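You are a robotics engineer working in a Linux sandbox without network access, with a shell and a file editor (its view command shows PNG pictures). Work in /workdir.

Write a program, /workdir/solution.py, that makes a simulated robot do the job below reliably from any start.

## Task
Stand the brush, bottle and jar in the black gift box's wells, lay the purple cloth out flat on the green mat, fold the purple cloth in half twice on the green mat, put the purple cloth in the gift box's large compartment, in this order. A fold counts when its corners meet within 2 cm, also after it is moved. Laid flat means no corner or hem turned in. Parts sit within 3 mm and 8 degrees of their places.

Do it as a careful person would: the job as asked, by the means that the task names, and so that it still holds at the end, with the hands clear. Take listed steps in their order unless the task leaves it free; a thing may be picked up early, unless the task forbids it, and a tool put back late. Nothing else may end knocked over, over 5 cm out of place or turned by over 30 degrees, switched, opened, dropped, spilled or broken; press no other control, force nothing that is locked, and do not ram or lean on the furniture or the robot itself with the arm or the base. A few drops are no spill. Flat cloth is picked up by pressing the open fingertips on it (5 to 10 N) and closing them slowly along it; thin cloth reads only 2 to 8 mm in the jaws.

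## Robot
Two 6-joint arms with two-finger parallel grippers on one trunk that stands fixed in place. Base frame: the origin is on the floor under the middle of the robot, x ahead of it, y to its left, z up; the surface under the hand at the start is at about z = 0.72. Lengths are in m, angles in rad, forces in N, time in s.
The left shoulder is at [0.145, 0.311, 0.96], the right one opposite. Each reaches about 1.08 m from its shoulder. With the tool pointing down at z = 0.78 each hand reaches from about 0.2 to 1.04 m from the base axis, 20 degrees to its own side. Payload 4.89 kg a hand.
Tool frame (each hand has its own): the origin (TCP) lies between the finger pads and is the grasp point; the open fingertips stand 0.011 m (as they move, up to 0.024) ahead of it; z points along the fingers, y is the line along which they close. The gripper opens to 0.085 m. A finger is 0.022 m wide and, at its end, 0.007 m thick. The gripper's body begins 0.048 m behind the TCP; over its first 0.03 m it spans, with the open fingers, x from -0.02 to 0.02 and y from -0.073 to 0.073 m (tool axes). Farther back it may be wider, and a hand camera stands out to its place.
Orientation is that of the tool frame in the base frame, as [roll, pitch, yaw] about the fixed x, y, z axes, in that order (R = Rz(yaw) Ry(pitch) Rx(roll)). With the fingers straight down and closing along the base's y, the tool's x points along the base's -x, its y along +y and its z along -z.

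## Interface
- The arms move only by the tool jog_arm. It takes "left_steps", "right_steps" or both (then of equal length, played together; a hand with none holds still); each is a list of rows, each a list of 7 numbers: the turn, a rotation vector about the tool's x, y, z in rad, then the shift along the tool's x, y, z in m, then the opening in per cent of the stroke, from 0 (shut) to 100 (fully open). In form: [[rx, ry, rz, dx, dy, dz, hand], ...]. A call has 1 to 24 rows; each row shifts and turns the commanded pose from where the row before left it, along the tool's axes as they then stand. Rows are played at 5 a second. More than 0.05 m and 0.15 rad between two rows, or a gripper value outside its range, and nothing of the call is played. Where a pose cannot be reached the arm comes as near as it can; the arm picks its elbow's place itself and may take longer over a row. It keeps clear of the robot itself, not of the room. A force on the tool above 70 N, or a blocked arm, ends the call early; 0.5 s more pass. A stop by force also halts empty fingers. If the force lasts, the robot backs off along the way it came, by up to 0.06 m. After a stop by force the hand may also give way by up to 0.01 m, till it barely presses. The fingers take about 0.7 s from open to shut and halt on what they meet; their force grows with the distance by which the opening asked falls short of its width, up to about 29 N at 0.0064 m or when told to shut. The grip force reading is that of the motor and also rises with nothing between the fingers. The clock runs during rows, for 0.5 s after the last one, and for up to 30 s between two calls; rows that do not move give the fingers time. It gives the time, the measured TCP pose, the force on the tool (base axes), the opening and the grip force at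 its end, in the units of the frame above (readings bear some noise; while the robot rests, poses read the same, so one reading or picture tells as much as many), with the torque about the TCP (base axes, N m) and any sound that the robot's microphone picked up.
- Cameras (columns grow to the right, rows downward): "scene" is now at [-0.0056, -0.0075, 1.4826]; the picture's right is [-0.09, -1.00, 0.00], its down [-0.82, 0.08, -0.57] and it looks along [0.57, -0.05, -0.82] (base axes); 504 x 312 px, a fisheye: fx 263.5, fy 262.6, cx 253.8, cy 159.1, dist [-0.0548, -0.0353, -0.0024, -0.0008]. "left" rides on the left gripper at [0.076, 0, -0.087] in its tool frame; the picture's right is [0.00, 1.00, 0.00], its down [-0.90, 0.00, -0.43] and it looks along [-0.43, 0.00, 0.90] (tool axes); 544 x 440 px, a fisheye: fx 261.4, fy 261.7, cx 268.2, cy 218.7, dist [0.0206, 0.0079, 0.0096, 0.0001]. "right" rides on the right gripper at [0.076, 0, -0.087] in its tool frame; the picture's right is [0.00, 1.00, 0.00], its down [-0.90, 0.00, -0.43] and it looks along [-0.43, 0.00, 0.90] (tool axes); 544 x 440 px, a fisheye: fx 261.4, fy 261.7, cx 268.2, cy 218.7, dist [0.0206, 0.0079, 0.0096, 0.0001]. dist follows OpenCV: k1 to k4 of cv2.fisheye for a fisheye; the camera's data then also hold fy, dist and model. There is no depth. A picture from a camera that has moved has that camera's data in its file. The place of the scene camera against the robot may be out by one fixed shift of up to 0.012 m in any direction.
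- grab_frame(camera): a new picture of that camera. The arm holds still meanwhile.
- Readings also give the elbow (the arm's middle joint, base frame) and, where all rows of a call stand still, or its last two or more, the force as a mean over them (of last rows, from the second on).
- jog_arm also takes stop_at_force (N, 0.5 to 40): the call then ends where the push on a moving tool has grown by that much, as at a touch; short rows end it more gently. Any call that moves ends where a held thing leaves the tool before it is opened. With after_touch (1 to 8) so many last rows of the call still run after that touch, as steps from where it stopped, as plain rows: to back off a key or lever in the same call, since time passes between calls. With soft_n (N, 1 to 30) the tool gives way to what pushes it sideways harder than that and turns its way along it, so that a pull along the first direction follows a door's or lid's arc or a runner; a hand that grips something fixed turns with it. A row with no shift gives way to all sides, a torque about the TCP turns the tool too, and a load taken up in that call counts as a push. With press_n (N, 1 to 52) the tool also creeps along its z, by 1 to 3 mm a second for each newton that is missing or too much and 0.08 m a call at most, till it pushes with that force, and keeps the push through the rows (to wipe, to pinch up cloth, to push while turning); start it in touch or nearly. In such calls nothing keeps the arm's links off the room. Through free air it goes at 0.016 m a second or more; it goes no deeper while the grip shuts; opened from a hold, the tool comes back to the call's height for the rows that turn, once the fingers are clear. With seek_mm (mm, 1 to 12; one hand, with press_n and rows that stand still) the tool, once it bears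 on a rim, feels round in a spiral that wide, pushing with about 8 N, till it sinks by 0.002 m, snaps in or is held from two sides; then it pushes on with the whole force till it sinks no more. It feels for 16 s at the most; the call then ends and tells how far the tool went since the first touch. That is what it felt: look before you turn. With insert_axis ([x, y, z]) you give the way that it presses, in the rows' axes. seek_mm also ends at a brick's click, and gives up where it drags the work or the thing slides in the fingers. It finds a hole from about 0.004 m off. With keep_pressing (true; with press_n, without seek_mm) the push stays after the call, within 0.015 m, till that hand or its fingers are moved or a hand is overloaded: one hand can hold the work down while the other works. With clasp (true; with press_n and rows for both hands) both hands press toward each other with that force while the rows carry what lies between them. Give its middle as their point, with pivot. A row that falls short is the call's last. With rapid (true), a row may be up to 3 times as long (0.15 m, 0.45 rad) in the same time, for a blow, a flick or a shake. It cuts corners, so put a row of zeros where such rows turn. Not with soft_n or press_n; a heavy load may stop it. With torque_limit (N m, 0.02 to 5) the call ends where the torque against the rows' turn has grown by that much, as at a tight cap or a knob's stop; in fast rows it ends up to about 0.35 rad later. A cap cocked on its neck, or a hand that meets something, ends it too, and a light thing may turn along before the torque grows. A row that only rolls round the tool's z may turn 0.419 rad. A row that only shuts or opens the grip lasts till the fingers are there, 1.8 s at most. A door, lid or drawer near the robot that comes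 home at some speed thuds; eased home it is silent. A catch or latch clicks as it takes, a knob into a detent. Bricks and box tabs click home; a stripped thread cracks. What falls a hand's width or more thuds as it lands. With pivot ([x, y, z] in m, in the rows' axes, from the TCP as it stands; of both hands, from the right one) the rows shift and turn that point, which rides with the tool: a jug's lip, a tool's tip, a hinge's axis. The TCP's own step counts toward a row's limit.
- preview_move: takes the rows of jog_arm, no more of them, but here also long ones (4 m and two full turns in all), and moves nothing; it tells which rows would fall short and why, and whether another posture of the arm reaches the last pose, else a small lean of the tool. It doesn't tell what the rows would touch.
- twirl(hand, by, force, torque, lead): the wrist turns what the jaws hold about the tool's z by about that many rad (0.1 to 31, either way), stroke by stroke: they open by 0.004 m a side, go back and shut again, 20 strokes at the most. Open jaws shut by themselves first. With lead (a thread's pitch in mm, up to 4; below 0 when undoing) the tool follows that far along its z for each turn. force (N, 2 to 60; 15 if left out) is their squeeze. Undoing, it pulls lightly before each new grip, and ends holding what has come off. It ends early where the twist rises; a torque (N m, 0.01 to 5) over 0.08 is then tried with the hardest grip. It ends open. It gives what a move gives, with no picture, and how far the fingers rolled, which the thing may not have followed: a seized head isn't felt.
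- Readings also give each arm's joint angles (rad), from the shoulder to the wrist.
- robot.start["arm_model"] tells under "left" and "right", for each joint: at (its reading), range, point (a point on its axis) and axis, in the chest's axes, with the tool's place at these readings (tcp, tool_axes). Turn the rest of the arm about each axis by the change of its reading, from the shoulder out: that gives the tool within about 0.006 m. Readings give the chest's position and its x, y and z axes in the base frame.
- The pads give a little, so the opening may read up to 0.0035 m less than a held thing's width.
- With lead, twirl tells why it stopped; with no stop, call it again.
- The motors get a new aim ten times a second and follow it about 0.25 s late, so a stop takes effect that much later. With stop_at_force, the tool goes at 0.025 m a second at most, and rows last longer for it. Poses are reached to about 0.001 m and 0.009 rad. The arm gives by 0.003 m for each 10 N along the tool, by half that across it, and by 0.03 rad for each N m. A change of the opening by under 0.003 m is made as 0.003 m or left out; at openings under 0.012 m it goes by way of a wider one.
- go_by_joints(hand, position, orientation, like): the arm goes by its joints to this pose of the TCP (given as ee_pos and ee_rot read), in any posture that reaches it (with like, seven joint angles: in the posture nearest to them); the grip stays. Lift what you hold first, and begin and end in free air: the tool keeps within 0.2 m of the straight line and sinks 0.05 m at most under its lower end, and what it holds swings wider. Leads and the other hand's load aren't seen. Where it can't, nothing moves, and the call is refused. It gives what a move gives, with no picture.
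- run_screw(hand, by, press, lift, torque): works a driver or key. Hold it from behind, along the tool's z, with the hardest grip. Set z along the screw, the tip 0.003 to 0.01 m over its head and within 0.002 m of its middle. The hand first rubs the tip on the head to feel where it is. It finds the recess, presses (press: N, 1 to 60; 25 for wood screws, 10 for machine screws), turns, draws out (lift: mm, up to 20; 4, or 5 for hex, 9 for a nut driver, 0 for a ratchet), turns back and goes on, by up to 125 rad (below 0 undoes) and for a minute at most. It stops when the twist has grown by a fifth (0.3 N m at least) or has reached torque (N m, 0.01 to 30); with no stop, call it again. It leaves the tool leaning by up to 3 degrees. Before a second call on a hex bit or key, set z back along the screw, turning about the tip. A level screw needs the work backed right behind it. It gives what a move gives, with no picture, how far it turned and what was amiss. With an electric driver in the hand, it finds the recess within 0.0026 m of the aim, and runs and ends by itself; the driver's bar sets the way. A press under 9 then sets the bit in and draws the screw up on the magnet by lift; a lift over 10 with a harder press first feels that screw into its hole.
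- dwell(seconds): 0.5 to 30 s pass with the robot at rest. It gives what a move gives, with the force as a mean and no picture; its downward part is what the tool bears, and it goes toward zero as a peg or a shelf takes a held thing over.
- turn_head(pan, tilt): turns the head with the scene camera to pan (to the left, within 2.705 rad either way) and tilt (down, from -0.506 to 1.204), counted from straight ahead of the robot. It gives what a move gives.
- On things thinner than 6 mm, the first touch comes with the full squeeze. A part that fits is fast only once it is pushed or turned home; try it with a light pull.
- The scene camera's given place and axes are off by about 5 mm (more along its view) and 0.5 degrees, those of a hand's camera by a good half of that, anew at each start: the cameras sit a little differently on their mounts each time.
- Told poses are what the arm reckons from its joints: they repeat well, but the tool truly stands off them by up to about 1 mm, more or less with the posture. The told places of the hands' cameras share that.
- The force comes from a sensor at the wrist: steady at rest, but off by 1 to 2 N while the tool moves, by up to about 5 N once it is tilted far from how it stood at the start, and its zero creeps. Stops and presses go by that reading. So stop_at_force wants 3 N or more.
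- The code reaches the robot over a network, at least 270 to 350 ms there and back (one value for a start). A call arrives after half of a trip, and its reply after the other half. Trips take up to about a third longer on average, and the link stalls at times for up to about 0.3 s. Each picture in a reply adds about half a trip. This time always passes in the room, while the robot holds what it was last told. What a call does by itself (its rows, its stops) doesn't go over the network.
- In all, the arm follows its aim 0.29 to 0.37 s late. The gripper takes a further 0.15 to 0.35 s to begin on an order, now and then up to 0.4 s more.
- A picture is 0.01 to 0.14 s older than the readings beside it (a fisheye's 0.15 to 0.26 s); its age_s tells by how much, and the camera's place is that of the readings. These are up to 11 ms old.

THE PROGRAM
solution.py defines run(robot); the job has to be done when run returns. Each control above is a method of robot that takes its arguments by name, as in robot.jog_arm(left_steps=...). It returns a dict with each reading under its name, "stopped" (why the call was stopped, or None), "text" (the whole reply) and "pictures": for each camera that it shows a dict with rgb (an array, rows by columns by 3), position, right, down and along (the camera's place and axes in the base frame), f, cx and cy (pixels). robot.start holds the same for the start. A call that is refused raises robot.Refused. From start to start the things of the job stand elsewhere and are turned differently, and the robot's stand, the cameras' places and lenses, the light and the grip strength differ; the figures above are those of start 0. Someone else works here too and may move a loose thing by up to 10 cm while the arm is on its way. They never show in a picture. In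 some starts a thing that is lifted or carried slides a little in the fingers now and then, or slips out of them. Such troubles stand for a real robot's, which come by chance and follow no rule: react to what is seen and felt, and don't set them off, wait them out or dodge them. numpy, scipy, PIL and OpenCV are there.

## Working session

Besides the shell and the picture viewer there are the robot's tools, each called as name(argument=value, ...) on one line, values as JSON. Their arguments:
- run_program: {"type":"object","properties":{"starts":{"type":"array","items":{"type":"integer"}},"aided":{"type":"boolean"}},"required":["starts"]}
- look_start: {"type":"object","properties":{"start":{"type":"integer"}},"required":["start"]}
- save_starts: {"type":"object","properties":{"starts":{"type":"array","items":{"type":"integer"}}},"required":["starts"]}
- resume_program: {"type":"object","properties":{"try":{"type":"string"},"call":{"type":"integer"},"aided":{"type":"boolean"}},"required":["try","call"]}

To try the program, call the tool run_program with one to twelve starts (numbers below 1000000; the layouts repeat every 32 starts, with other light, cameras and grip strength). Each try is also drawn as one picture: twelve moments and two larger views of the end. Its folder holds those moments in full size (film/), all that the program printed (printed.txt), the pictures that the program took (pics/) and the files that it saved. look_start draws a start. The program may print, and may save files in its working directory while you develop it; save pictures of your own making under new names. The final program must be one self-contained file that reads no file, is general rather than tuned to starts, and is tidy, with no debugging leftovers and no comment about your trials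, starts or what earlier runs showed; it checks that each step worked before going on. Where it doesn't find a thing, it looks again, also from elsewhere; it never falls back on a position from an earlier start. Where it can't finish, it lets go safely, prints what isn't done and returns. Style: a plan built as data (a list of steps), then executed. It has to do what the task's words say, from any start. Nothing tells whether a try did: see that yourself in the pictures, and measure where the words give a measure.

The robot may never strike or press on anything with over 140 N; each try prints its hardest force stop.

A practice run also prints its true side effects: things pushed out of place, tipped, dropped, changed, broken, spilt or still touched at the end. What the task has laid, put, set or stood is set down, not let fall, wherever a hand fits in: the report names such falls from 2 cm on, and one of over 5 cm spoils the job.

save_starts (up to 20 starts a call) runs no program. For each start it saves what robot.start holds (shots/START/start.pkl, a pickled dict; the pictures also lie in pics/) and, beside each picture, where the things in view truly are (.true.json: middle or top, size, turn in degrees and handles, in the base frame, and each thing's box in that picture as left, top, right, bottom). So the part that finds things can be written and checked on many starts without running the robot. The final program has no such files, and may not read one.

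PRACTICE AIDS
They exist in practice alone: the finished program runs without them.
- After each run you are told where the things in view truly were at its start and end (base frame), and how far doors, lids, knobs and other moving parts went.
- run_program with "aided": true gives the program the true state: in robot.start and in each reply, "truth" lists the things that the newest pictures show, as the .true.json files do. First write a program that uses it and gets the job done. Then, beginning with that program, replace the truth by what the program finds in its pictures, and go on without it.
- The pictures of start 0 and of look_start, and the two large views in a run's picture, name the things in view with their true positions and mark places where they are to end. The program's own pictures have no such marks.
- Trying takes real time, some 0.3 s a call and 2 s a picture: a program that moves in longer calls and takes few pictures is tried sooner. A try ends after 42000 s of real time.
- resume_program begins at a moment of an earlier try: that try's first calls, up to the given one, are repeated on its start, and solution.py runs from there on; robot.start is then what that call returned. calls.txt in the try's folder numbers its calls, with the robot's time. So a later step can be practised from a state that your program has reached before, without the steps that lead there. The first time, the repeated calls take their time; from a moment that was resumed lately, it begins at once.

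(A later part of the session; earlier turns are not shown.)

```bash
cd /workdir; cat dev/cloth.py dev/e9.py
```

```text
# ---------------------------------------------------------------- laying out, folding and stowing the cloth

class Launderer:
    """Lays the cloth flat on the mat, folds it twice and puts it in the box."""

    def __init__(self, room):
        self.room, self.arms, self.hands = room, room.arms, Pincher(room)

    def free_toward_box(self, near, far):
        """How far toward the box the strip of table between two distances out is free."""
        room = self.room
        points = room.obstacles()[:, :2] - room.mat
        return (points @ room.to_box)[(near < points @ room.out) & (points @ room.out < far)].min(initial=0.22)

    def goal(self):
        """Where on the mat the cloth's middle is to lie: clear of the box, and handy for both arms."""
        room = self.room
        free = self.free_toward_box(-0.25, 0.25)

        def cost(offset):
            centre = room.spot(*offset)
            lean = max(length(self.hands.lean_for(hand, centre + 0.125 * (room.out + side * room.left), 0.006))
                       for hand, side in zip(HANDS, (1, -1)))
            margins = np.append(MAT / 2 - np.abs(offset), free - offset[1] - 0.015) - SIDE / 2
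            return 1.5 * lean ** 2 + 12 * np.maximum(0.03 - margins, 0).sum() + length(centre - room.HANDY * room.out)
        return room.spot(*min(itertools.product(np.linspace(-0.055, 0.055, 9), np.linspace(-0.06, 0.06, 13)), key=cost))

    def take_tip(self, hand, tip):
        return any(self.hands.pinch({hand: (tip.place + depth * tip.inward, tip.inward)}, opening)
                   for depth, opening in ((0.026, 0.038), (0.034, 0.051)))

    def abreast(self, xy, span, height, yaws):
        """Both hands side by side, the one on the box's side over xy."""
        room = self.room
        return {hand: self.hands.reaching(hand, xy - room.to_box * span * (hand != room.box_hand), height, yaws[hand])
                for hand in HANDS}

    def stretch(self, xy, height):
        """Lift the cloth with both hands and draw it just taut; returns the hands' distance and their yaws."""
        room, arms = self.room, self.arms
        between = arms.place("left")[:2] - arms.place("right")[:2]
        turn = wrap(bearing(room.left) - bearing(between))
        yaws = {hand: arms.pose(hand)[3] + turn for hand in HANDS}
        span = length(between) - 0.005
        self.hands.carry([{hand: shifted(arms.pose(hand), z=0.12) for hand in HANDS}, self.abreast(xy, span, height, yaws)])
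        free = OTHER[room.box_hand]
        self.hands.carry([{free: self.abreast(xy, min(span + 0.15, 0.43), height, yaws)[free]}], step=0.006, stop_at_force=3.5)
        taut = length(arms.frame("left")(UP * 0.024) - arms.frame("right")(UP * 0.024))
        DBG.log("     span", round(span, 3), round(taut, 3))  # dbg
        return taut, yaws

    def trail(self, hand):
        """Let the cloth hang from one hand and draw it out on the table, away from the box."""
        room, arms, out = self.room, self.arms, self.room.middle - 0.05
        start, yaw = self.free_toward_box(out - 0.08, out + 0.08) - 0.06, arms.pose(hand)[3]

        def at(back, height):
            return {hand: self.hands.reaching(hand, room.spot(out, start - back), height, yaw)}
        self.hands.carry([{hand: arms.raised(hand, TABLE + 0.3)}, at(0.15, 0.47)])
        self.hands.shake([hand])
        self.hands.carry([at(0.0, 0.39), at(0.13, 0.28), at(0.38, 0.04), at(0.45, 0.016)])

    def spread(self):
        """Stretch the cloth between both hands, shake it and lay it down toward the robot."""
        room, middle = self.room, self.room.middle
        lane = self.free_toward_box(middle - 0.25, middle + 0.28) - 0.07
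        span, yaws = self.stretch(room.spot(middle, lane), 0.38)

        def at(out, height):
            return self.abreast(room.spot(middle + out, lane), span - 0.012, height, yaws)
        self.hands.carry([at(0.03, 0.38)])
        self.hands.shake(HANDS)
        self.hands.carry([at(0.21, 0.3), at(0.11, 0.2), at(-0.11, 0.03), at(-0.16, 0.012)])

    def open_out(self, outline):
        """Work from a heap toward a cloth with one free hem: by turns, a hand takes the corner that trails."""
        room, arms, hands = self.room, self.arms, self.hands
        holder, picker = room.box_hand, OTHER[room.box_hand]
        tip = max(outline.tips(), key=lambda tip: length(tip.place - outline.centre) - 0.05 * abs(tip.angle - 1.4))
        DBG.state("heap", room, outline, marks=[tip.place])  # dbg
        if not self.take_tip(picker, tip):
            return
        self.trail(picker)
        grip = arms.place(picker)[:2]
        hands.seen_at = grip + 0.2 * room.to_box
        outline = hands.watch(holder, grip + 0.3 * room.to_box, 0.28)
        if outline is None:
            return
        tips = sorted(outline.tips(2.6), key=lambda tip: -length(tip.place - grip))
        shoulders = [tip for tip in tips if length(tip.place - tips[0].place) > 0.04
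                     and length(tip.place - grip) > 0.72 * length(tips[0].place - grip)]
        DBG.state("kite", room, outline, marks=[(shoulders + tips)[0].place])  # dbg
        if not any(self.take_tip(holder, tip) for tip in shoulders[:1] + tips[:1]):
            return
        for turn in range(3):
            self.spread()
            hands.seen_at = (arms.place("left") + arms.place("right"))[:2] / 2 + 0.14 * room.out
            hands.let_go([picker])
            outline = hands.watch(picker, hands.seen_at - 0.07 * room.to_box)
            if outline is None:
                return
            tip = max(outline.tips(), key=lambda tip: tip.place @ room.out)
            DBG.state("laid", room, outline, marks=[tip.place])  # dbg
            if self.best_hem(outline) or not hands.holds(holder) or turn == 2 or turn == 1 and outline.share < 0.45 \
                    or not self.take_tip(picker, tip):
                return

    def lead(self, ends):
        """The way out or in, whichever a hem faces more."""
        return self.room.out * np.sign(leftward(ends[0].place - ends[1].place) @ self.room.out)

    def best_hem(self, outline):
        """The two corners by which the cloth is best laid out, or None if no hem lies free."""
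        room, found = self.room, []
        for doubt, ends in outline.hems() if outline.share > 0.55 else []:
            if doubt < 2.2 * (outline.share - 0.3):
                askew = abs(unit(ends[1].place - ends[0].place) @ room.out)
                off_mat = room.middle < 0 and self.lead(ends) @ room.out < 0
                found.append((doubt + 0.5 * askew + 0.6 * off_mat, ends))
        return min(found, key=lambda each: each[0])[1] if found else None

    def lay_by(self, outline, ends):
        """Lift the cloth by the two corners of a hem and draw it out on the mat, that hem ahead."""
        room, hands, lead = self.room, self.hands, self.lead(ends)
        held = dict(zip(("right", "left") if lead @ room.out > 0 else ("left", "right"), ends))
        DBG.state("hem", room, outline, marks=[end.place for end in ends])  # dbg
        if not hands.pinch({hand: (end.place + 0.026 * end.inward, end.inward) for hand, end in held.items()}, outline=outline):
            return
        centre = self.goal()
        if room.middle < 0 and lead @ room.out < 0:
            centre = centre + room.out * (room.middle - (centre - room.mat) @ room.out)
        hands.seen_at = centre
        finish = centre + lead * (SIDE / 2 - 0.028)
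        span, yaws = self.stretch(finish - lead * 0.3 + room.to_box * 0.115, 0.32)

        def at(back, height):
            return self.abreast(finish - lead * back + room.to_box * (span / 2 - 0.003), span - 0.006, height, yaws)
        hands.carry([at(0.33, 0.29), at(0.25, 0.21), at(0.06, 0.03), at(0.0, 0.006)], step=0.03)
        if V["unpinch"]:
            for hand in HANDS:
                hands.unpinch(hand, unit(lead + room.left * (1 if hand == "left" else -1)))
        hands.let_go(HANDS, 0.045)

    def smooth(self, outline):
        """Stroke the corners flat, along the diagonals."""
        room, arms, hands, centre = self.room, self.arms, self.hands, outline.corners.mean(0)
        for first in (0, 1):
            ends = dict(zip(("right", "left"), sorted(outline.corners[first::2], key=lambda corner: corner @ room.left)))
            ways = {hand: unit(ends[hand] - centre) for hand in HANDS}
            yaws = {hand: min((hands.reaching(hand, ends[hand], 0.0, arms.unwound(hand, pose(ends[hand], TABLE, yaw))[3])
                               for yaw in bearing(ways[hand]) + np.array([-0.5, 0.5]) * np.pi),
                              key=lambda q: q[2] + 0.001 * arms.twist(hand, q))[3] for hand in HANDS}

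            def at(hand, back, height):
                return hands.reaching(hand, ends[hand] - ways[hand] * back, height, yaws[hand])
            room.bring({hand: at(hand, 0.08, 0.05) for hand in HANDS}, 0.0)
            arms.move({hand: [at(hand, 0.08, 0.012)] for hand in HANDS})
            level = {hand: hands.touch_down(hand, 3)[2] - at(hand, 0.08, 0.0)[2] for hand in HANDS}
            paths = {hand: [at(hand, back, level[hand]) for back in np.linspace(0.058, -0.008, 4)] for hand in HANDS}
            try:
                arms.move(paths, step=0.008, **({"press_n": V["iron"]} if V["iron"] else {}))
            except Trouble as t:
                DBG.log("iron", t); arms.move(paths, step=0.008)
            DBG.log("     ironed", np.array(list(level.values())), [arms.readings[h + "_force"] for h in HANDS])
            arms.move({hand: [shifted(arms.pose(hand), z=0.05)] for hand in HANDS})

    def on_mat(self, outline):
        offsets = outline.points - self.room.mat
        return bool((np.abs(offsets @ np.transpose([self.room.out, self.room.to_box])) < MAT / 2 + 0.004).all())

    def lay_flat(self):
        hands, room = self.hands, self.room
        laid, smoothed, best = 0, 0, 0.0
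        for _ in range(14):
            if DBG.now() > V["cap"]: raise SystemExit  # dbg
            outline = hands.find()
            square = outline.share > 0.9 and self.on_mat(outline) and laid
            if square and smoothed and outline.gaps.max() < 0.016 and outline.sides.min() > SIDE - 0.014:
                DBG.state("flat", room, outline, 0.18)  # dbg
                return outline
            try:
                if square and not smoothed:
                    DBG.state("rough", room, outline, 0.18)  # dbg
                    self.smooth(outline)
                    smoothed = 1
                elif self.best_hem(outline) and (laid < 2 or outline.share > min(best + 0.03, 0.85)):
                    best = outline.share
                    self.lay_by(outline, self.best_hem(outline))
                    laid, smoothed = laid + 1, 0
                else:
                    self.open_out(outline)
                    laid, smoothed = 0, 0
            except Trouble as trouble:
                DBG.log("TROUBLE", trouble)  # dbg
            self.put_down()
        raise Trouble("the purple cloth does not come flat")

    def put_down(self):
        """Lower whatever the hands still hold of the cloth to the table, and let go."""
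        arms, hands = self.arms, self.hands
        holding = [hand for hand in HANDS if hands.holds(hand)]
        if holding:
            hands.seen_at = arms.place(holding[0])[:2] if arms.place(holding[0])[2] > TABLE + 0.1 else hands.seen_at
            arms.move({hand: [hands.reaching(hand, arms.place(hand)[:2], 0.03, arms.pose(hand)[3])] for hand in holding
                       if arms.place(hand)[2] > TABLE + 0.07} or {holding[0]: [arms.pose(holding[0])]})
        shut = [hand for hand in HANDS if arms.grip[hand] == 0]
        if shut:
            hands.let_go(shut)

    def turn_over(self, ends, peak, last):
        """Carry the pinched hem over in an arc; `ends` gives each hand's goal."""
        arms, hands = self.arms, self.hands
        starts = {hand: (arms.frame(hand)(UP * 0.024)[:2], arms.pose(hand)[3]) for hand in ends}
        arc = ((0.15, 0.06, 0.0), (0.35, 0.95 * peak, 0.0), (0.55, peak, 0.0), (0.8, 0.055, 0.0), (1.0, last, 0.03))
        hands.carry([{hand: hands.reaching(hand, xy + share * (ends[hand] - xy), height, yaw, opening)
                      for hand, (xy, yaw) in starts.items()} for share, height, opening in arc], step=0.02)

    def fold_once(self, outline):
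        room, hands = self.room, self.hands
        near, far = np.split(outline.corners[np.argsort(outline.corners @ room.out)], 2)
        near, far = (dict(zip(("right", "left"), pair[np.argsort(pair @ room.left)])) for pair in (near, far))
        way = unit(sum(far.values()) - sum(near.values()))
        inward = {"left": -leftward(way), "right": leftward(way)}
        depth, side, opening, short = V["fold1"]
        if not hands.pinch({hand: (near[hand] + depth * way + side * inward[hand], way) for hand in HANDS}, opening, outline=outline):
            raise Trouble("the fingers missed the cloth's corners")
        DBG.held("pinched1", self.arms, HANDS, way)  # dbg
        self.turn_over({hand: far[hand] - short * way + side * inward[hand] for hand in HANDS}, 0.1, 0.01)
        DBG.held("carried1", self.arms, HANDS, way)  # dbg
        hands.let_go(HANDS, 0.038)
        outline = hands.find(sum(far.values()) / 2 - way * SIDE / 4, height=0.26, turns=(-1.2, 1.2))
        DBG.log("far", {h: ((far[h] - room.mat) @ np.c_[room.out, room.to_box] * 1000).round() for h in HANDS}); DBG.state("fold1", room, outline, 0.18)  # dbg
        return outline

    def fold_again(self, outline):
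        room, arms, hands = self.room, self.arms, self.hands
        source, goal = (pair.mean(0) for pair in np.split(outline.corners[np.argsort(outline.corners @ room.to_box)], 2))
        way, hand = unit(goal - source), OTHER[room.box_hand]
        for depth, opening, press, roll in V["fold2"]:
            held = hands.pinch({hand: (source + depth * way, way)}, opening, press, roll=roll)
            if held:
                arms.go(hand, shifted(arms.pose(hand), 0.01 * way, 0.02))
            DBG.log("fold2 pinch", depth, opening, press, roll); DBG.held("pinched2", arms, [hand], way, True)  # dbg
            if held and arms.opening(hand) > 0.0034:
                break
            arms.go(hand, hands.reaching(hand, source + depth * way, 0.015, arms.pose(hand)[3]))
            hands.unpinch(hand, 0 * way, opening)
            hands.let_go([hand], opening)
            outline = hands.find(height=0.26)
            DBG.state("again", room, outline, 0.18)  # dbg
            source, goal = (pair.mean(0) for pair in np.split(outline.corners[np.argsort(outline.corners @ room.to_box)], 2))
        else:
            raise Trouble("the fingers do not get both layers")
        self.turn_over({hand: goal - way * (depth + opening / 2)}, 0.1, 0.014)
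        DBG.held("carried2", arms, [hand], way)  # dbg
        hands.let_go([hand], 0.038)
        outline = hands.find(goal - way * SIDE / 4, height=0.22, turns=(-1.2, 1.2), z=TABLE + 0.005)
        DBG.log("goal", ((goal - room.mat) @ np.c_[room.out, room.to_box] * 1000).round()); DBG.state("fold2", room, outline, 0.12)  # dbg
        return outline

    def stow(self, outline):
        room, arms, hands = self.room, self.arms, self.hands
        home, centre = room.box(COMPARTMENT), outline.corners.mean(0)
        hand = min(HANDS, key=lambda hand: max(arms.stretch(hand, pose(xy, TABLE + 0.05)) for xy in (home, centre)))
        room.find_box(hand)
        home = room.box(COMPARTMENT)
        order = np.argsort(outline.corners @ room.to_box)
        for where, depth, opening, press, roll in V["stow"]:
            edge = {"open": outline.corners[order[2:]].mean(0), "spine": outline.corners[order[:2]].mean(0),
                    "corner": max(outline.corners, key=lambda c: c @ (room.out + room.to_box))}[where]
            way, reach = unit(edge - centre), length(edge - centre)
            held = hands.pinch({hand: (edge - depth * way, -way)}, opening, press, roll=roll)
            if held:
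                arms.go(hand, shifted(arms.pose(hand), -0.01 * way, 0.025))
            DBG.log("stow pinch", where, depth, opening, press, roll); DBG.held("pinched3", arms, [hand], way, True)  # dbg
            if held and arms.opening(hand) > 0.0066:
                break
            arms.go(hand, hands.reaching(hand, edge - depth * way, 0.015, arms.pose(hand)[3]))
            hands.unpinch(hand, 0 * way, opening)
            hands.let_go([hand], opening)
            outline = hands.find(height=0.22)
            centre, order = outline.corners.mean(0), np.argsort(outline.corners @ room.to_box)
            DBG.state("again", room, outline, 0.12)  # dbg
        else:
            raise Trouble("the fingers do not get all layers")
        over = depth + opening / 2
        hang, yaw, obstacles, options = 2 * reach - over, arms.pose(hand)[3], room.obstacles(), []
        for quarter in range(4):
            lead = heading(bearing(room.box.axes[:, 0]) + quarter * np.pi / 2 + np.pi / 4 * (where == "corner"))
            finish = home[:2] + lead * (reach - over)
            q = hands.reaching(hand, finish, home[2] - TABLE + 0.012, 0.0, 0.03)
            turned_yaw = arms.unwound(hand, shifted(q, yaw=yaw + bearing(lead) - bearing(way)))[3]
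            q = hands.reaching(hand, finish, home[2] - TABLE + 0.012, turned_yaw, 0.03)
            options.append((2 * length(q[4:]) + 0.2 * arms.twist(hand, q) + 100 * max(0.012 - clearance(q, 0.04, obstacles), 0), lead, finish, turned_yaw))
        _, lead, finish, turned_yaw = min(options, key=lambda each: each[0])
        floor, start = home[2] - TABLE, finish - lead * (hang + 0.008)
        here = arms.frame(hand)(UP * 0.024)[:2]
        hands.carry([{hand: hands.reaching(hand, here - way * hang * 0.6, hang, yaw)},
                     {hand: hands.reaching(hand, here - way * hang * 0.6, hang + 0.13, yaw)},
                     {hand: hands.reaching(hand, start, hang + 0.13, turned_yaw)}], step=0.025, rest=2)
        DBG.held("hanging", arms, [hand], lead, True)  # dbg
        arc = [{hand: hands.reaching(hand, start + lead * (hang + 0.008) * np.sin(angle), floor + 0.012 + hang * np.cos(angle), turned_yaw, 0.03)}
               for angle in np.linspace(0, np.pi / 2, 7)]
        hands.carry(arc, step=0.015)
        hands.let_go([hand], 0.038)
        outline = hands.find(home[:2], height=0.24, turns=(-1.2, 1.2), z=home[2] + 0.005)
        DBG.log("home", ((home[:2] - room.mat) @ np.c_[room.out, room.to_box] * 1000).round(), "off lead/left", ((outline.corners.mean(0) - home[:2]) @ np.c_[lead, leftward(lead)] * 1000).round()); DBG.state("stowed", room, outline, 0.13)  # dbg

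ORDER = [4, 8, 9, 10, 13, 16, 19, 20, 21, 25, 27, 31]
K = ORDER.index(START) if START in ORDER else 0
F2 = [(0.022, 0.038, 7, 0.0), (0.032, 0.038, 10, 0.0), (0.014, 0.038, 10, 0.0), (0.016, 0.038, 10, 0.1)]
ST = [("open", 0.018, 0.045, 10, 0.0), ("corner", 0.028, 0.045, 10, 0.0), ("spine", 0.016, 0.045, 10, 0.0)]
V = dict(unpinch=K % 2, iron=[4, 4, 0, 0][K % 4], cap=400, fold1=[(0.010, 0.015, 0.028, 0.013), (0.010, 0.022, 0.028, 0.016), (0.018, 0.018, 0.034, 0.028)][K % 3],
         fold2=(F2 + F2)[K % 4:K % 4 + 3], stow=(ST + ST)[K // 4:K // 4 + 3])


def run(robot):
    room = Workplace(robot); DBG.arms = room.arms; DBG.note(robot.start); L = Launderer(room)
    DBG.log(V)
    try:
        room.survey(0); room.calibrate(0)
        o = L.lay_flat()
        o = L.fold_once(o)
        o = L.fold_again(o)
        L.stow(o)
    except (Trouble, SystemExit) as t:
        DBG.log('TROUBLE', t); L.put_down()
    except Exception:
        DBG.log(traceback.format_exc()); print('crash')
    DBG.log('real', time.time() - DBG.t0)
```

```bash
cd /workdir; cat dev/room.py dev/parts.py
```

```text
# ---------------------------------------------------------------- the workplace

class Workplace:
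    """What is known of the table, and the ways of looking at it."""

    HIGH = TABLE + 0.38      # over everything on and beside the table
    LOW = TABLE + 0.14       # over everything on the box's board
    HANDY = 0.55             # how far ahead of the robot both hands work best
    TABLE_END = 0.745        # from the mat's middle, past the box; tall furniture stands beyond

    def __init__(self, robot):
        self.arms = Arms(robot)
        self.mat = self.box = self.box_hand = None
        self.parts = {}

    def spot(self, out, along):
        """The place so far out from the mat's middle, and so far along toward the box."""
        return self.mat + out * self.out + along * self.to_box

    def parking(self, hand):
        """Where a hand waits: high up before its shoulder, and well aside of the mat."""
        aside = self.arms.shoulder[hand][1]
        if hand == self.box_hand:
            aside = max(aside, self.spot(self.middle, 0.5)[1], key=lambda y: y * aside)
        return pose((0.5, aside), self.HIGH + 0.08)

    def bring(self, poses, grip=None, staying=()):
        """Take hands to their poses over everything in the way; park any other that is not `staying`."""
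        arms, routes = self.arms, {}
        for hand in HANDS:
            now, q = arms.pose(hand), poses.get(hand, self.parking(hand))
            if hand in poses or hand not in staying and length(now - q) > 0.03:
                high = length(now[:2] - q[:2]) > 0.33 or now[2] > self.HIGH
                z = max(q[2], self.HIGH if high else self.LOW)
                routes[hand] = [arms.raised(hand, z), shifted(q, z=z - q[2]), q]
        if routes:
            arms.move(routes, None if grip is None else dict.fromkeys(poses, grip), rest=2)

    def park(self):
        self.bring({})

    def crowding(self, hand, q):
        """How deep the arm would come into the room beside the table with the hand at q."""
        points = self.arms.forearm(hand, q)
        beyond = (points[:, :2] - self.mat) @ self.to_box - self.TABLE_END + 0.08
        return max(0.0, np.minimum(beyond, self.HIGH - points[:, 2]).max())

    def handiest(self, xy):
        """The hand that works at xy with the least strain."""
        def strain(hand):
            q = pose(xy, TABLE + 0.05)
            return self.arms.stretch(hand, q) + 1.5 * self.crowding(hand, self.arms.within_reach(hand, q))
        return min(HANDS, key=strain)

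    def views_of(self, hand, xy, z, turns):
        """Pictures with the hand above xy and its wrist turned several ways."""
        arms = self.arms
        ahead = arms.azimuth(hand, xy)
        turns = sorted(turns, reverse=bool(arms.pose(hand)[3] > ahead))
        views = []
        for turn in turns:
            self.bring({hand: pose(xy, z, ahead + turn)}, arms.grip[hand] if arms.squeeze(hand) > 3 else STROKE)
            views.append(arms.look(hand))
        return views

    def head_views(self, pans=(0.45, -0.45, 0.0), tilt=0.92):
        self.park()
        views = []
        for pan in pans:
            self.arms.call("turn_head", pan=pan, tilt=tilt)
            views.append(self.arms.look("scene"))
        return views

    def survey(self, attempt):
        """Find the mat and the box with the head's camera."""
        views = self.head_views(np.array([0.45, -0.45, 0.0]) * (1 + 0.5 * attempt), 0.92 + 0.15 * (-1) ** attempt * attempt)
        corners = mat_corners(views)
        if corners is None:
            raise Trouble("the green mat is not in sight")
        self.mat = corners.mean(0)
        score, self.box = max((box_roughly(view, self.mat, 0.6) for view in views), key=lambda found: found[0])
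        if score < 0.5:
            raise Trouble("the gift box is not in sight")
        ways = [unit(side) for side in corners - np.roll(corners, 1, 0)]
        self.to_box = max(ways, key=lambda way: way @ (self.box.place[:2] - self.mat))
        self.out = max(leftward(self.to_box), -leftward(self.to_box), key=lambda way: way[0])
        self.left = leftward(self.out)
        self.box_hand = "left" if self.to_box @ self.left > 0 else "right"
        self.middle = self.HANDY - self.mat @ self.out
        DBG.log("mat", self.mat, "out", self.out, "box", score, self.box.place)  # dbg

    def calibrate(self, attempt):
        """Measure how each hand's camera sits on its mount, from views of the mat's lines."""
        arms = self.arms
        for hand in HANDS:
            offset = self.mat - arms.shoulder[hand][:2]
            centre = self.mat - unit(offset) * np.clip(length(offset) - 0.65, -0.06, 0.12)
            arms.mount[hand], views = np.zeros(6), []
            for turn, aside, height in ((-2.0, 0.07, 0.28), (0.0, -0.07, 0.28), (2.0, 0.07, 0.28), (2.2, -0.05, 0.14),
                                        (0.7, 0.06, 0.14), (-0.7, -0.06, 0.14), (-2.2, 0.0, 0.14)):
                xy = centre + aside * leftward(unit(offset))
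                views += self.views_of(hand, xy, TABLE + height + 0.01 * attempt, [turn])
            error = mount_error(views, centre)
            DBG.log("mount", hand, error * 1000)  # dbg
            if length(error[:3]) > 0.016 or length(error[3:]) > 0.035:
                raise Trouble(f"the {hand} camera's views of the mat do not agree")
            arms.mount[hand] = error

    def find_box(self, hand):
        """Measure where the box stands now, looking wider for it if it has gone from its place."""
        for attempt in range(3):
            wells = self.box((0.09, 0.0, 0.0))[:2]
            views = self.views_of(hand, wells, self.LOW + 0.01, (-1.57, 0.0, 1.57))
            box, share = box_closely(views, self.box)
            DBG.box(box, share)  # dbg
            if share > 0.45:
                moved, self.box = length(box.place - self.box.place), box
                if moved < 0.03:
                    return
            elif attempt == 0:
                view, = self.views_of(hand, self.box.place[:2], self.HIGH, [0.0])
                self.box = box_roughly(view, self.box.place, 0.15)[1]
            else:
                self.box = max((box_roughly(view, self.mat, 0.6) for view in self.head_views()), key=lambda f: f[0])[1]
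        raise Trouble("the gift box could not be measured")

    def find_part(self, part):
        """Find roughly where a part is, with ever wider looks."""
        known = self.parts.get(part.name)
        centre = self.box.place[:2] if known is None else known.place[:2]
        away = unit(centre - self.arms.shoulder[self.handiest(centre)][:2])
        for xy in (centre, centre + 0.15 * away, (centre + self.mat) / 2, centre - 0.15 * away):
            views = self.views_of(self.handiest(xy), xy, self.HIGH - 0.03, (-2.0, 0.0, 2.0))
            for each in PARTS:
                if each is part or each.name not in self.parts:
                    frame, overlap = spot_part(each, views, xy, 0.42)
                    DBG.part("spot", each, frame, overlap)  # dbg
                    if overlap > 0.45:
                        self.parts[each.name] = frame
                    elif each is part:
                        self.parts.pop(part.name, None)
            if part.name in self.parts:
                return
        raise Trouble(f"the {part.name} is not in sight")

    def measure_part(self, part, hand):
        """Measure a part from close by; False if it is not near where it was last seen."""
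        for _ in range(3):
            xy = self.parts[part.name](UP * part.height / 2)[:2]
            views = self.views_of(hand, xy, self.LOW, (-1.57, 0.0, 1.57))
            frame, overlap = spot_part(part, views, xy, 0.14)
            if overlap > 0.45:
                frame, overlap = part_closely(part, views, frame, (1.5, 0.8))
            DBG.part("measure", part, frame, overlap)  # dbg
            if overlap <= 0.45:
                return False
            self.parts[part.name] = frame
            if length(frame(UP * part.height / 2)[:2] - xy) < 0.025 and overlap > 0.58:
                return True
        return False

    def obstacles(self, but=None):
        """Points on the box and on the parts."""
        rim = oblong(BOX[:2] - BOX_WALL, 0.004)[0]
        clouds = [self.box(at_height(rim, z)) for z in (BOX[2], BOX[2] - 0.012)]
        for part in PARTS:
            if part is not but and part.name in self.parts:
                points = np.vstack([piece.points for piece in part.pieces])
                if not part.round:
                    points = at_height(oblong((part.width, 0.1), 0.005)[0], part.height)
                clouds.append(self.parts[part.name](points))
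        return np.vstack(clouds)

# ---------------------------------------------------------------- standing the parts in their wells

# `held` is the hand's frame in the part's own; `pick` and `put` are the hand's poses at either end.
Carry = namedtuple("Carry", "cost hand held pick put opening")


class Fitter:
    """Stands the parts in the box's wells."""

    def __init__(self, room):
        self.room, self.arms = room, room.arms

    def seat(self, part):
        return self.room.box * Frame(at_height(part.well, BOX_FLOOR), np.eye(3))

    def strain(self, hand, q, opening, obstacles):
        """How awkward it is to come down to q; infinite where that cannot be done."""
        arms = self.arms
        if arms.stretch(hand, q) > -0.002 or arms.twist(hand, q) > arms.ROLL - 0.15:
            return np.inf
        free = min(clearance(shifted(q, z=z), opening, obstacles) for z in (0.0, 0.015, 0.035))
        if free < -0.001:
            return np.inf
        return 60 * max(0.008 - free, 0) + 0.04 * arms.twist(hand, q) + 12 * self.room.crowding(hand, q)

    def grasps(self, part, frame, pitch):
        """The ways to grip the part with the fingers pitched so, each as (cost, hand's pose, its frame in the part's)."""
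        lying = frame.tilt() > 0.8
        aim = frame(UP * (min(0.028, part.height / 2) if lying else part.hold))
        if lying:
            depth, yaws = 0.005, bearing(frame.axes[:, 2]) + np.array([0, np.pi])
        else:
            depth = (part.hold - part.lowest - 0.011 * np.sin(abs(pitch))) / np.cos(pitch)
            yaws = np.arange(24) * np.pi / 12 if part.round else bearing(frame.axes[:, 1]) + np.array([0, np.pi])
        for yaw in yaws:
            slope = 0.0 if part.round else np.arcsin(-frame.axes[:2, 2] @ heading(yaw))
            for roll in (0.0,) if part.round else (0.0, -0.12, 0.12, -0.24, 0.24):
                square = frame_of(pose(aim, aim[2], yaw, heading(yaw) * (pitch + slope)))
                back = Frame(UP * (depth - fingertip(part.width)), np.eye(3))
                rolled = Frame(aim, turned(at_height(heading(yaw), 0) * roll) @ square.axes)
                upright = frame if part.round else Frame(frame.place, turned(UP * yaw) @ turned([0, -slope, 0]) @ turned(UP * np.pi / 2))
                yield 3 * abs(roll), pose_of(rolled * back), upright.inverse() * square * back

    def best_carry(self, part, goals, pitches):
        """The least awkward way to take the part to one of the goals (frames), or None."""
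        frame, obstacles, best = self.room.parts[part.name], self.room.obstacles(part), None
        for hand in HANDS:
            for pitch in pitches:
                picks = []
                for cost, q, held in self.grasps(part, frame, pitch):
                    q = self.arms.unwound(hand, q)
                    picks += [(cost + extra + self.strain(hand, q, part.width + play, obstacles), q, held, part.width + play)
                              for extra, play in ((0.0, 0.02), (0.15, 0.008))]
                picks = sorted((each for each in picks if np.isfinite(each[0])), key=lambda each: each[0])
                for cost, pick, held, opening in picks[:1 if frame.tilt() < 0.8 else 4]:
                    for goal in goals:
                        put = self.arms.unwound(hand, pose_of(goal * held))
                        total = cost + 1.5 * abs(pitch) + self.strain(hand, put, part.width + 0.008, obstacles)
                        if total < (np.inf if best is None else best.cost):
                            best = Carry(total, hand, held, pick, put, opening)
        return best

    def free_spot(self, part):
        """A place on the mat, clear of the things, that both hands come near."""
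        room = self.room
        spots = [room.mat + a * room.out + b * room.left for a in np.linspace(-0.15, 0.15, 7) for b in np.linspace(-0.15, 0.15, 7)]
        obstacles = room.obstacles(part)[:, :2]
        return min(spots, key=lambda xy: max(length(xy - self.arms.shoulder[hand][:2]) for hand in HANDS)
                   + 5 * max(0.0, 0.13 - np.linalg.norm(obstacles - xy, axis=1).min()))

    def plan(self, part):
        """The next carry, and whether it ends in the well; else it ends on the mat, upright where it can."""
        frame, spot = self.room.parts[part.name], self.free_spot(part)
        spins = [Frame((0, 0, 0), turned(UP * yaw)) for yaw in np.arange(24) * np.pi / 12]
        standing = [Frame(at_height(spot, TABLE), spin.axes) for spin in spins]
        gentle = np.array([0.0, -0.08, 0.08, -0.16, 0.16, -0.25, 0.25, -0.35, 0.35, -0.45])
        if frame.tilt() < 0.8:
            carry = self.best_carry(part, [self.seat(part) * spin for spin in spins[::1 if part.round else 12]], gentle)
            if carry and carry.cost < 1.6:
                return carry, True
            return self.best_carry(part, standing, gentle), False
        carry = self.best_carry(part, standing, (-1.0, -1.1)) if length(frame.place[:2] - spot) < 0.1 else None
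        if carry is None:
            axes = turned(UP * (bearing(-self.room.to_box) - bearing(frame.axes[:, 2]))) @ frame.axes
            carry = self.best_carry(part, [Frame(at_height(spot, TABLE + part.width / 2) - axes[:, 2] * part.height / 2, axes)], gentle)
        return carry, False

    def still_there(self, part, hand):
        """Whether one more picture shows the part where it was measured."""
        known = self.room.parts[part.name]
        view = self.arms.look(hand)
        if not view.shows(known(UP * part.height)):
            return True
        frame, overlap = part_closely(part, [view], known, (1.5,))
        moved = view.cast(frame(UP * part.hold), TABLE) - view.cast(known(UP * part.hold), TABLE)
        DBG.log("still there", round(overlap, 2), moved * 1000)  # dbg
        return overlap > 0.4 and length(moved) < 0.004

    def pick(self, part, carry):
        arms, hand = self.arms, carry.hand
        self.room.bring({hand: shifted(carry.pick, z=0.075)}, STROKE)
        if not self.still_there(part, hand):
            raise Trouble(f"the {part.name} has been moved")
        arms.go(hand, shifted(carry.pick, z=0.045), grip=carry.opening, rest=1)
        if arms.go(hand, carry.pick, step=0.006, stop_at_force=4):
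            raise Trouble(f"the fingers met something on the way to the {part.name}")
        arms.go(hand, carry.pick, rest=1)
        error = frame_of(carry.pick).inverse() * arms.frame(hand)
        arms.play({hand: [(arms.pose(hand), opening) for opening in (part.width + 0.004, part.width - 0.003, 0.0, 0.0)]})
        DBG.log("gripped", arms.opening(hand), arms.squeeze(hand), error.place * 1000)  # dbg
        if not self.holds(part, hand):
            raise Trouble(f"the fingers missed the {part.name}")
        return carry.held * Frame(error.place * (1, 0, 1), error.axes)

    def holds(self, part, hand):
        return part.width - 0.006 < self.arms.opening(hand) < part.width + 0.003 and self.arms.squeeze(hand) > 3

    def carry_over(self, part, carry):
        """Lift the part just over what lies on its way, and bring it above its goal."""
        arms, hand = self.arms, carry.hand
        obstacles = self.room.obstacles(part)
        way = np.linspace(carry.pick[:2], carry.put[:2], 12)
        near = np.linalg.norm(obstacles[:, None, :2] - way, axis=2).min(1) < 0.09
        z = obstacles[near, 2].max(initial=TABLE + 0.01) + 0.016 + length(carry.held.place)
        arms.go(hand, shifted(arms.pose(hand), z=0.015), step=0.008)
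        DBG.inhand("lifted", self, part, hand, carry.held)  # dbg
        arms.go(hand, arms.raised(hand, z), shifted(carry.put, z=max(z - carry.put[2], 0.02)), step=0.03, rest=2)
        if not self.holds(part, hand):
            raise Slip(f"the {part.name} slipped from the fingers")

    def lower(self, hand, put):
        """Lower the held part to `put`; returns how far above it the part came to bear."""
        arms = self.arms
        arms.go(hand, shifted(put, z=0.018), step=0.012, rest=1)
        arms.go(hand, shifted(put, z=0.016), rest=1)
        arms.go(hand, shifted(put, z=-0.005), step=0.002, stop_at_force=4)
        DBG.log("lowered", (arms.place(hand) - put[:3]) * 1000, arms.readings[hand + "_force"])  # dbg
        return arms.place(hand)[2] - put[2]

    def let_go(self, part, hand):
        arms = self.arms
        arms.set_grips({hand: part.width + 0.008}, 4)
        arms.go(hand, shifted(arms.pose(hand), z=0.05), step=0.015)

    def insert(self, part, carry, held):
        room, arms, hand = self.room, self.arms, carry.hand
        spin = self.seat(part).inverse() * frame_of(carry.put) * carry.held.inverse()
        box, share = box_closely([arms.look(hand)], room.box)
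        DBG.inhand("over", self, part, hand, held); DBG.log("box check", share, (box.place - room.box.place) * 1000)  # dbg
        if share < 0.35 or length(box(at_height(part.well, 0)) - room.box(at_height(part.well, 0))) > 0.0025:
            room.find_box(hand)
        put = arms.unwound(hand, pose_of(self.seat(part) * spin * held))
        if length(arms.place(hand)[:2] - put[:2]) > 0.01:
            room.bring({hand: shifted(put, z=0.03)})
        if self.lower(hand, put) > 0.005:
            DBG.inhand("stuck", self, part, hand, held)  # dbg
            arms.play({hand: [(arms.pose(hand), 0.0)] * 3}, press_n=8, seek_mm=4, insert_axis=list(-arms.frame(hand).axes[2]))
            DBG.log("seek", (arms.place(hand) - put[:3]) * 1000, arms.readings["text"][:300])  # dbg
        self.let_go(part, hand)
        room.parts[part.name] = self.seat(part) * spin

    def seated(self, part):
        """Whether the part is seen to stand in its well."""
        room = self.room
        xy = self.seat(part).place[:2]
        views = room.views_of(room.handiest(xy) if self.arms.place("left")[2] > room.HIGH < self.arms.place("right")[2]
                              else min(HANDS, key=lambda hand: self.arms.place(hand)[2]), xy, room.LOW + 0.005, (-1.57, 1.57))
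        box, share = box_closely(views, room.box)
        if share > 0.35:
            room.box = box
        frame, overlap = part_closely(part, views, self.seat(part), sunk=INSERT_TOP - BOX_FLOOR)
        off = self.seat(part).inverse() * frame
        skew = 0.0 if part.round else max(off.tilt(), abs(wrap(bearing(off.axes[:, 0]), np.pi)))
        DBG.log("seated?", part.name, round(share, 2), round(overlap, 2), off(UP * part.hold) * 1000 - UP * part.hold * 1000, round(np.degrees(skew), 1)); DBG.seat(part)  # dbg
        miss = off(UP * part.hold) - UP * part.hold
        return share > 0.35 and overlap > 0.5 and length(miss[:2]) < 0.003 and abs(miss[2]) < 0.004 and skew < 0.09

    def stand(self, part, attempt):
        room = self.room
        for _ in range(4):
            if part.name not in room.parts:
                room.find_part(part)
            xy = room.parts[part.name].place[:2]
            if not room.measure_part(part, room.handiest(xy)):
                room.find_part(part)
                continue
            carry, home = self.plan(part)
            if carry is None:
                raise Trouble(f"there is no room to grip the {part.name}")
            DBG.log("carry", part.name, home, round(carry.cost, 2), carry.hand, carry.pick, carry.put, carry.opening)  # dbg
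            if home:
                if carry.hand != room.handiest(xy) and not room.measure_part(part, carry.hand):
                    continue
                room.find_box(carry.hand)
                carry, home = self.plan(part)
            held = self.pick(part, carry)
            self.carry_over(part, carry)
            if home:
                self.insert(part, carry, held)
                if self.seated(part):
                    return
                raise Trouble(f"the {part.name} does not sit in its well")
            self.lower(carry.hand, carry.put)
            self.let_go(part, carry.hand)
            room.parts[part.name] = frame_of(carry.put) * carry.held.inverse()
        raise Trouble(f"the {part.name} could not be brought to its well")
```

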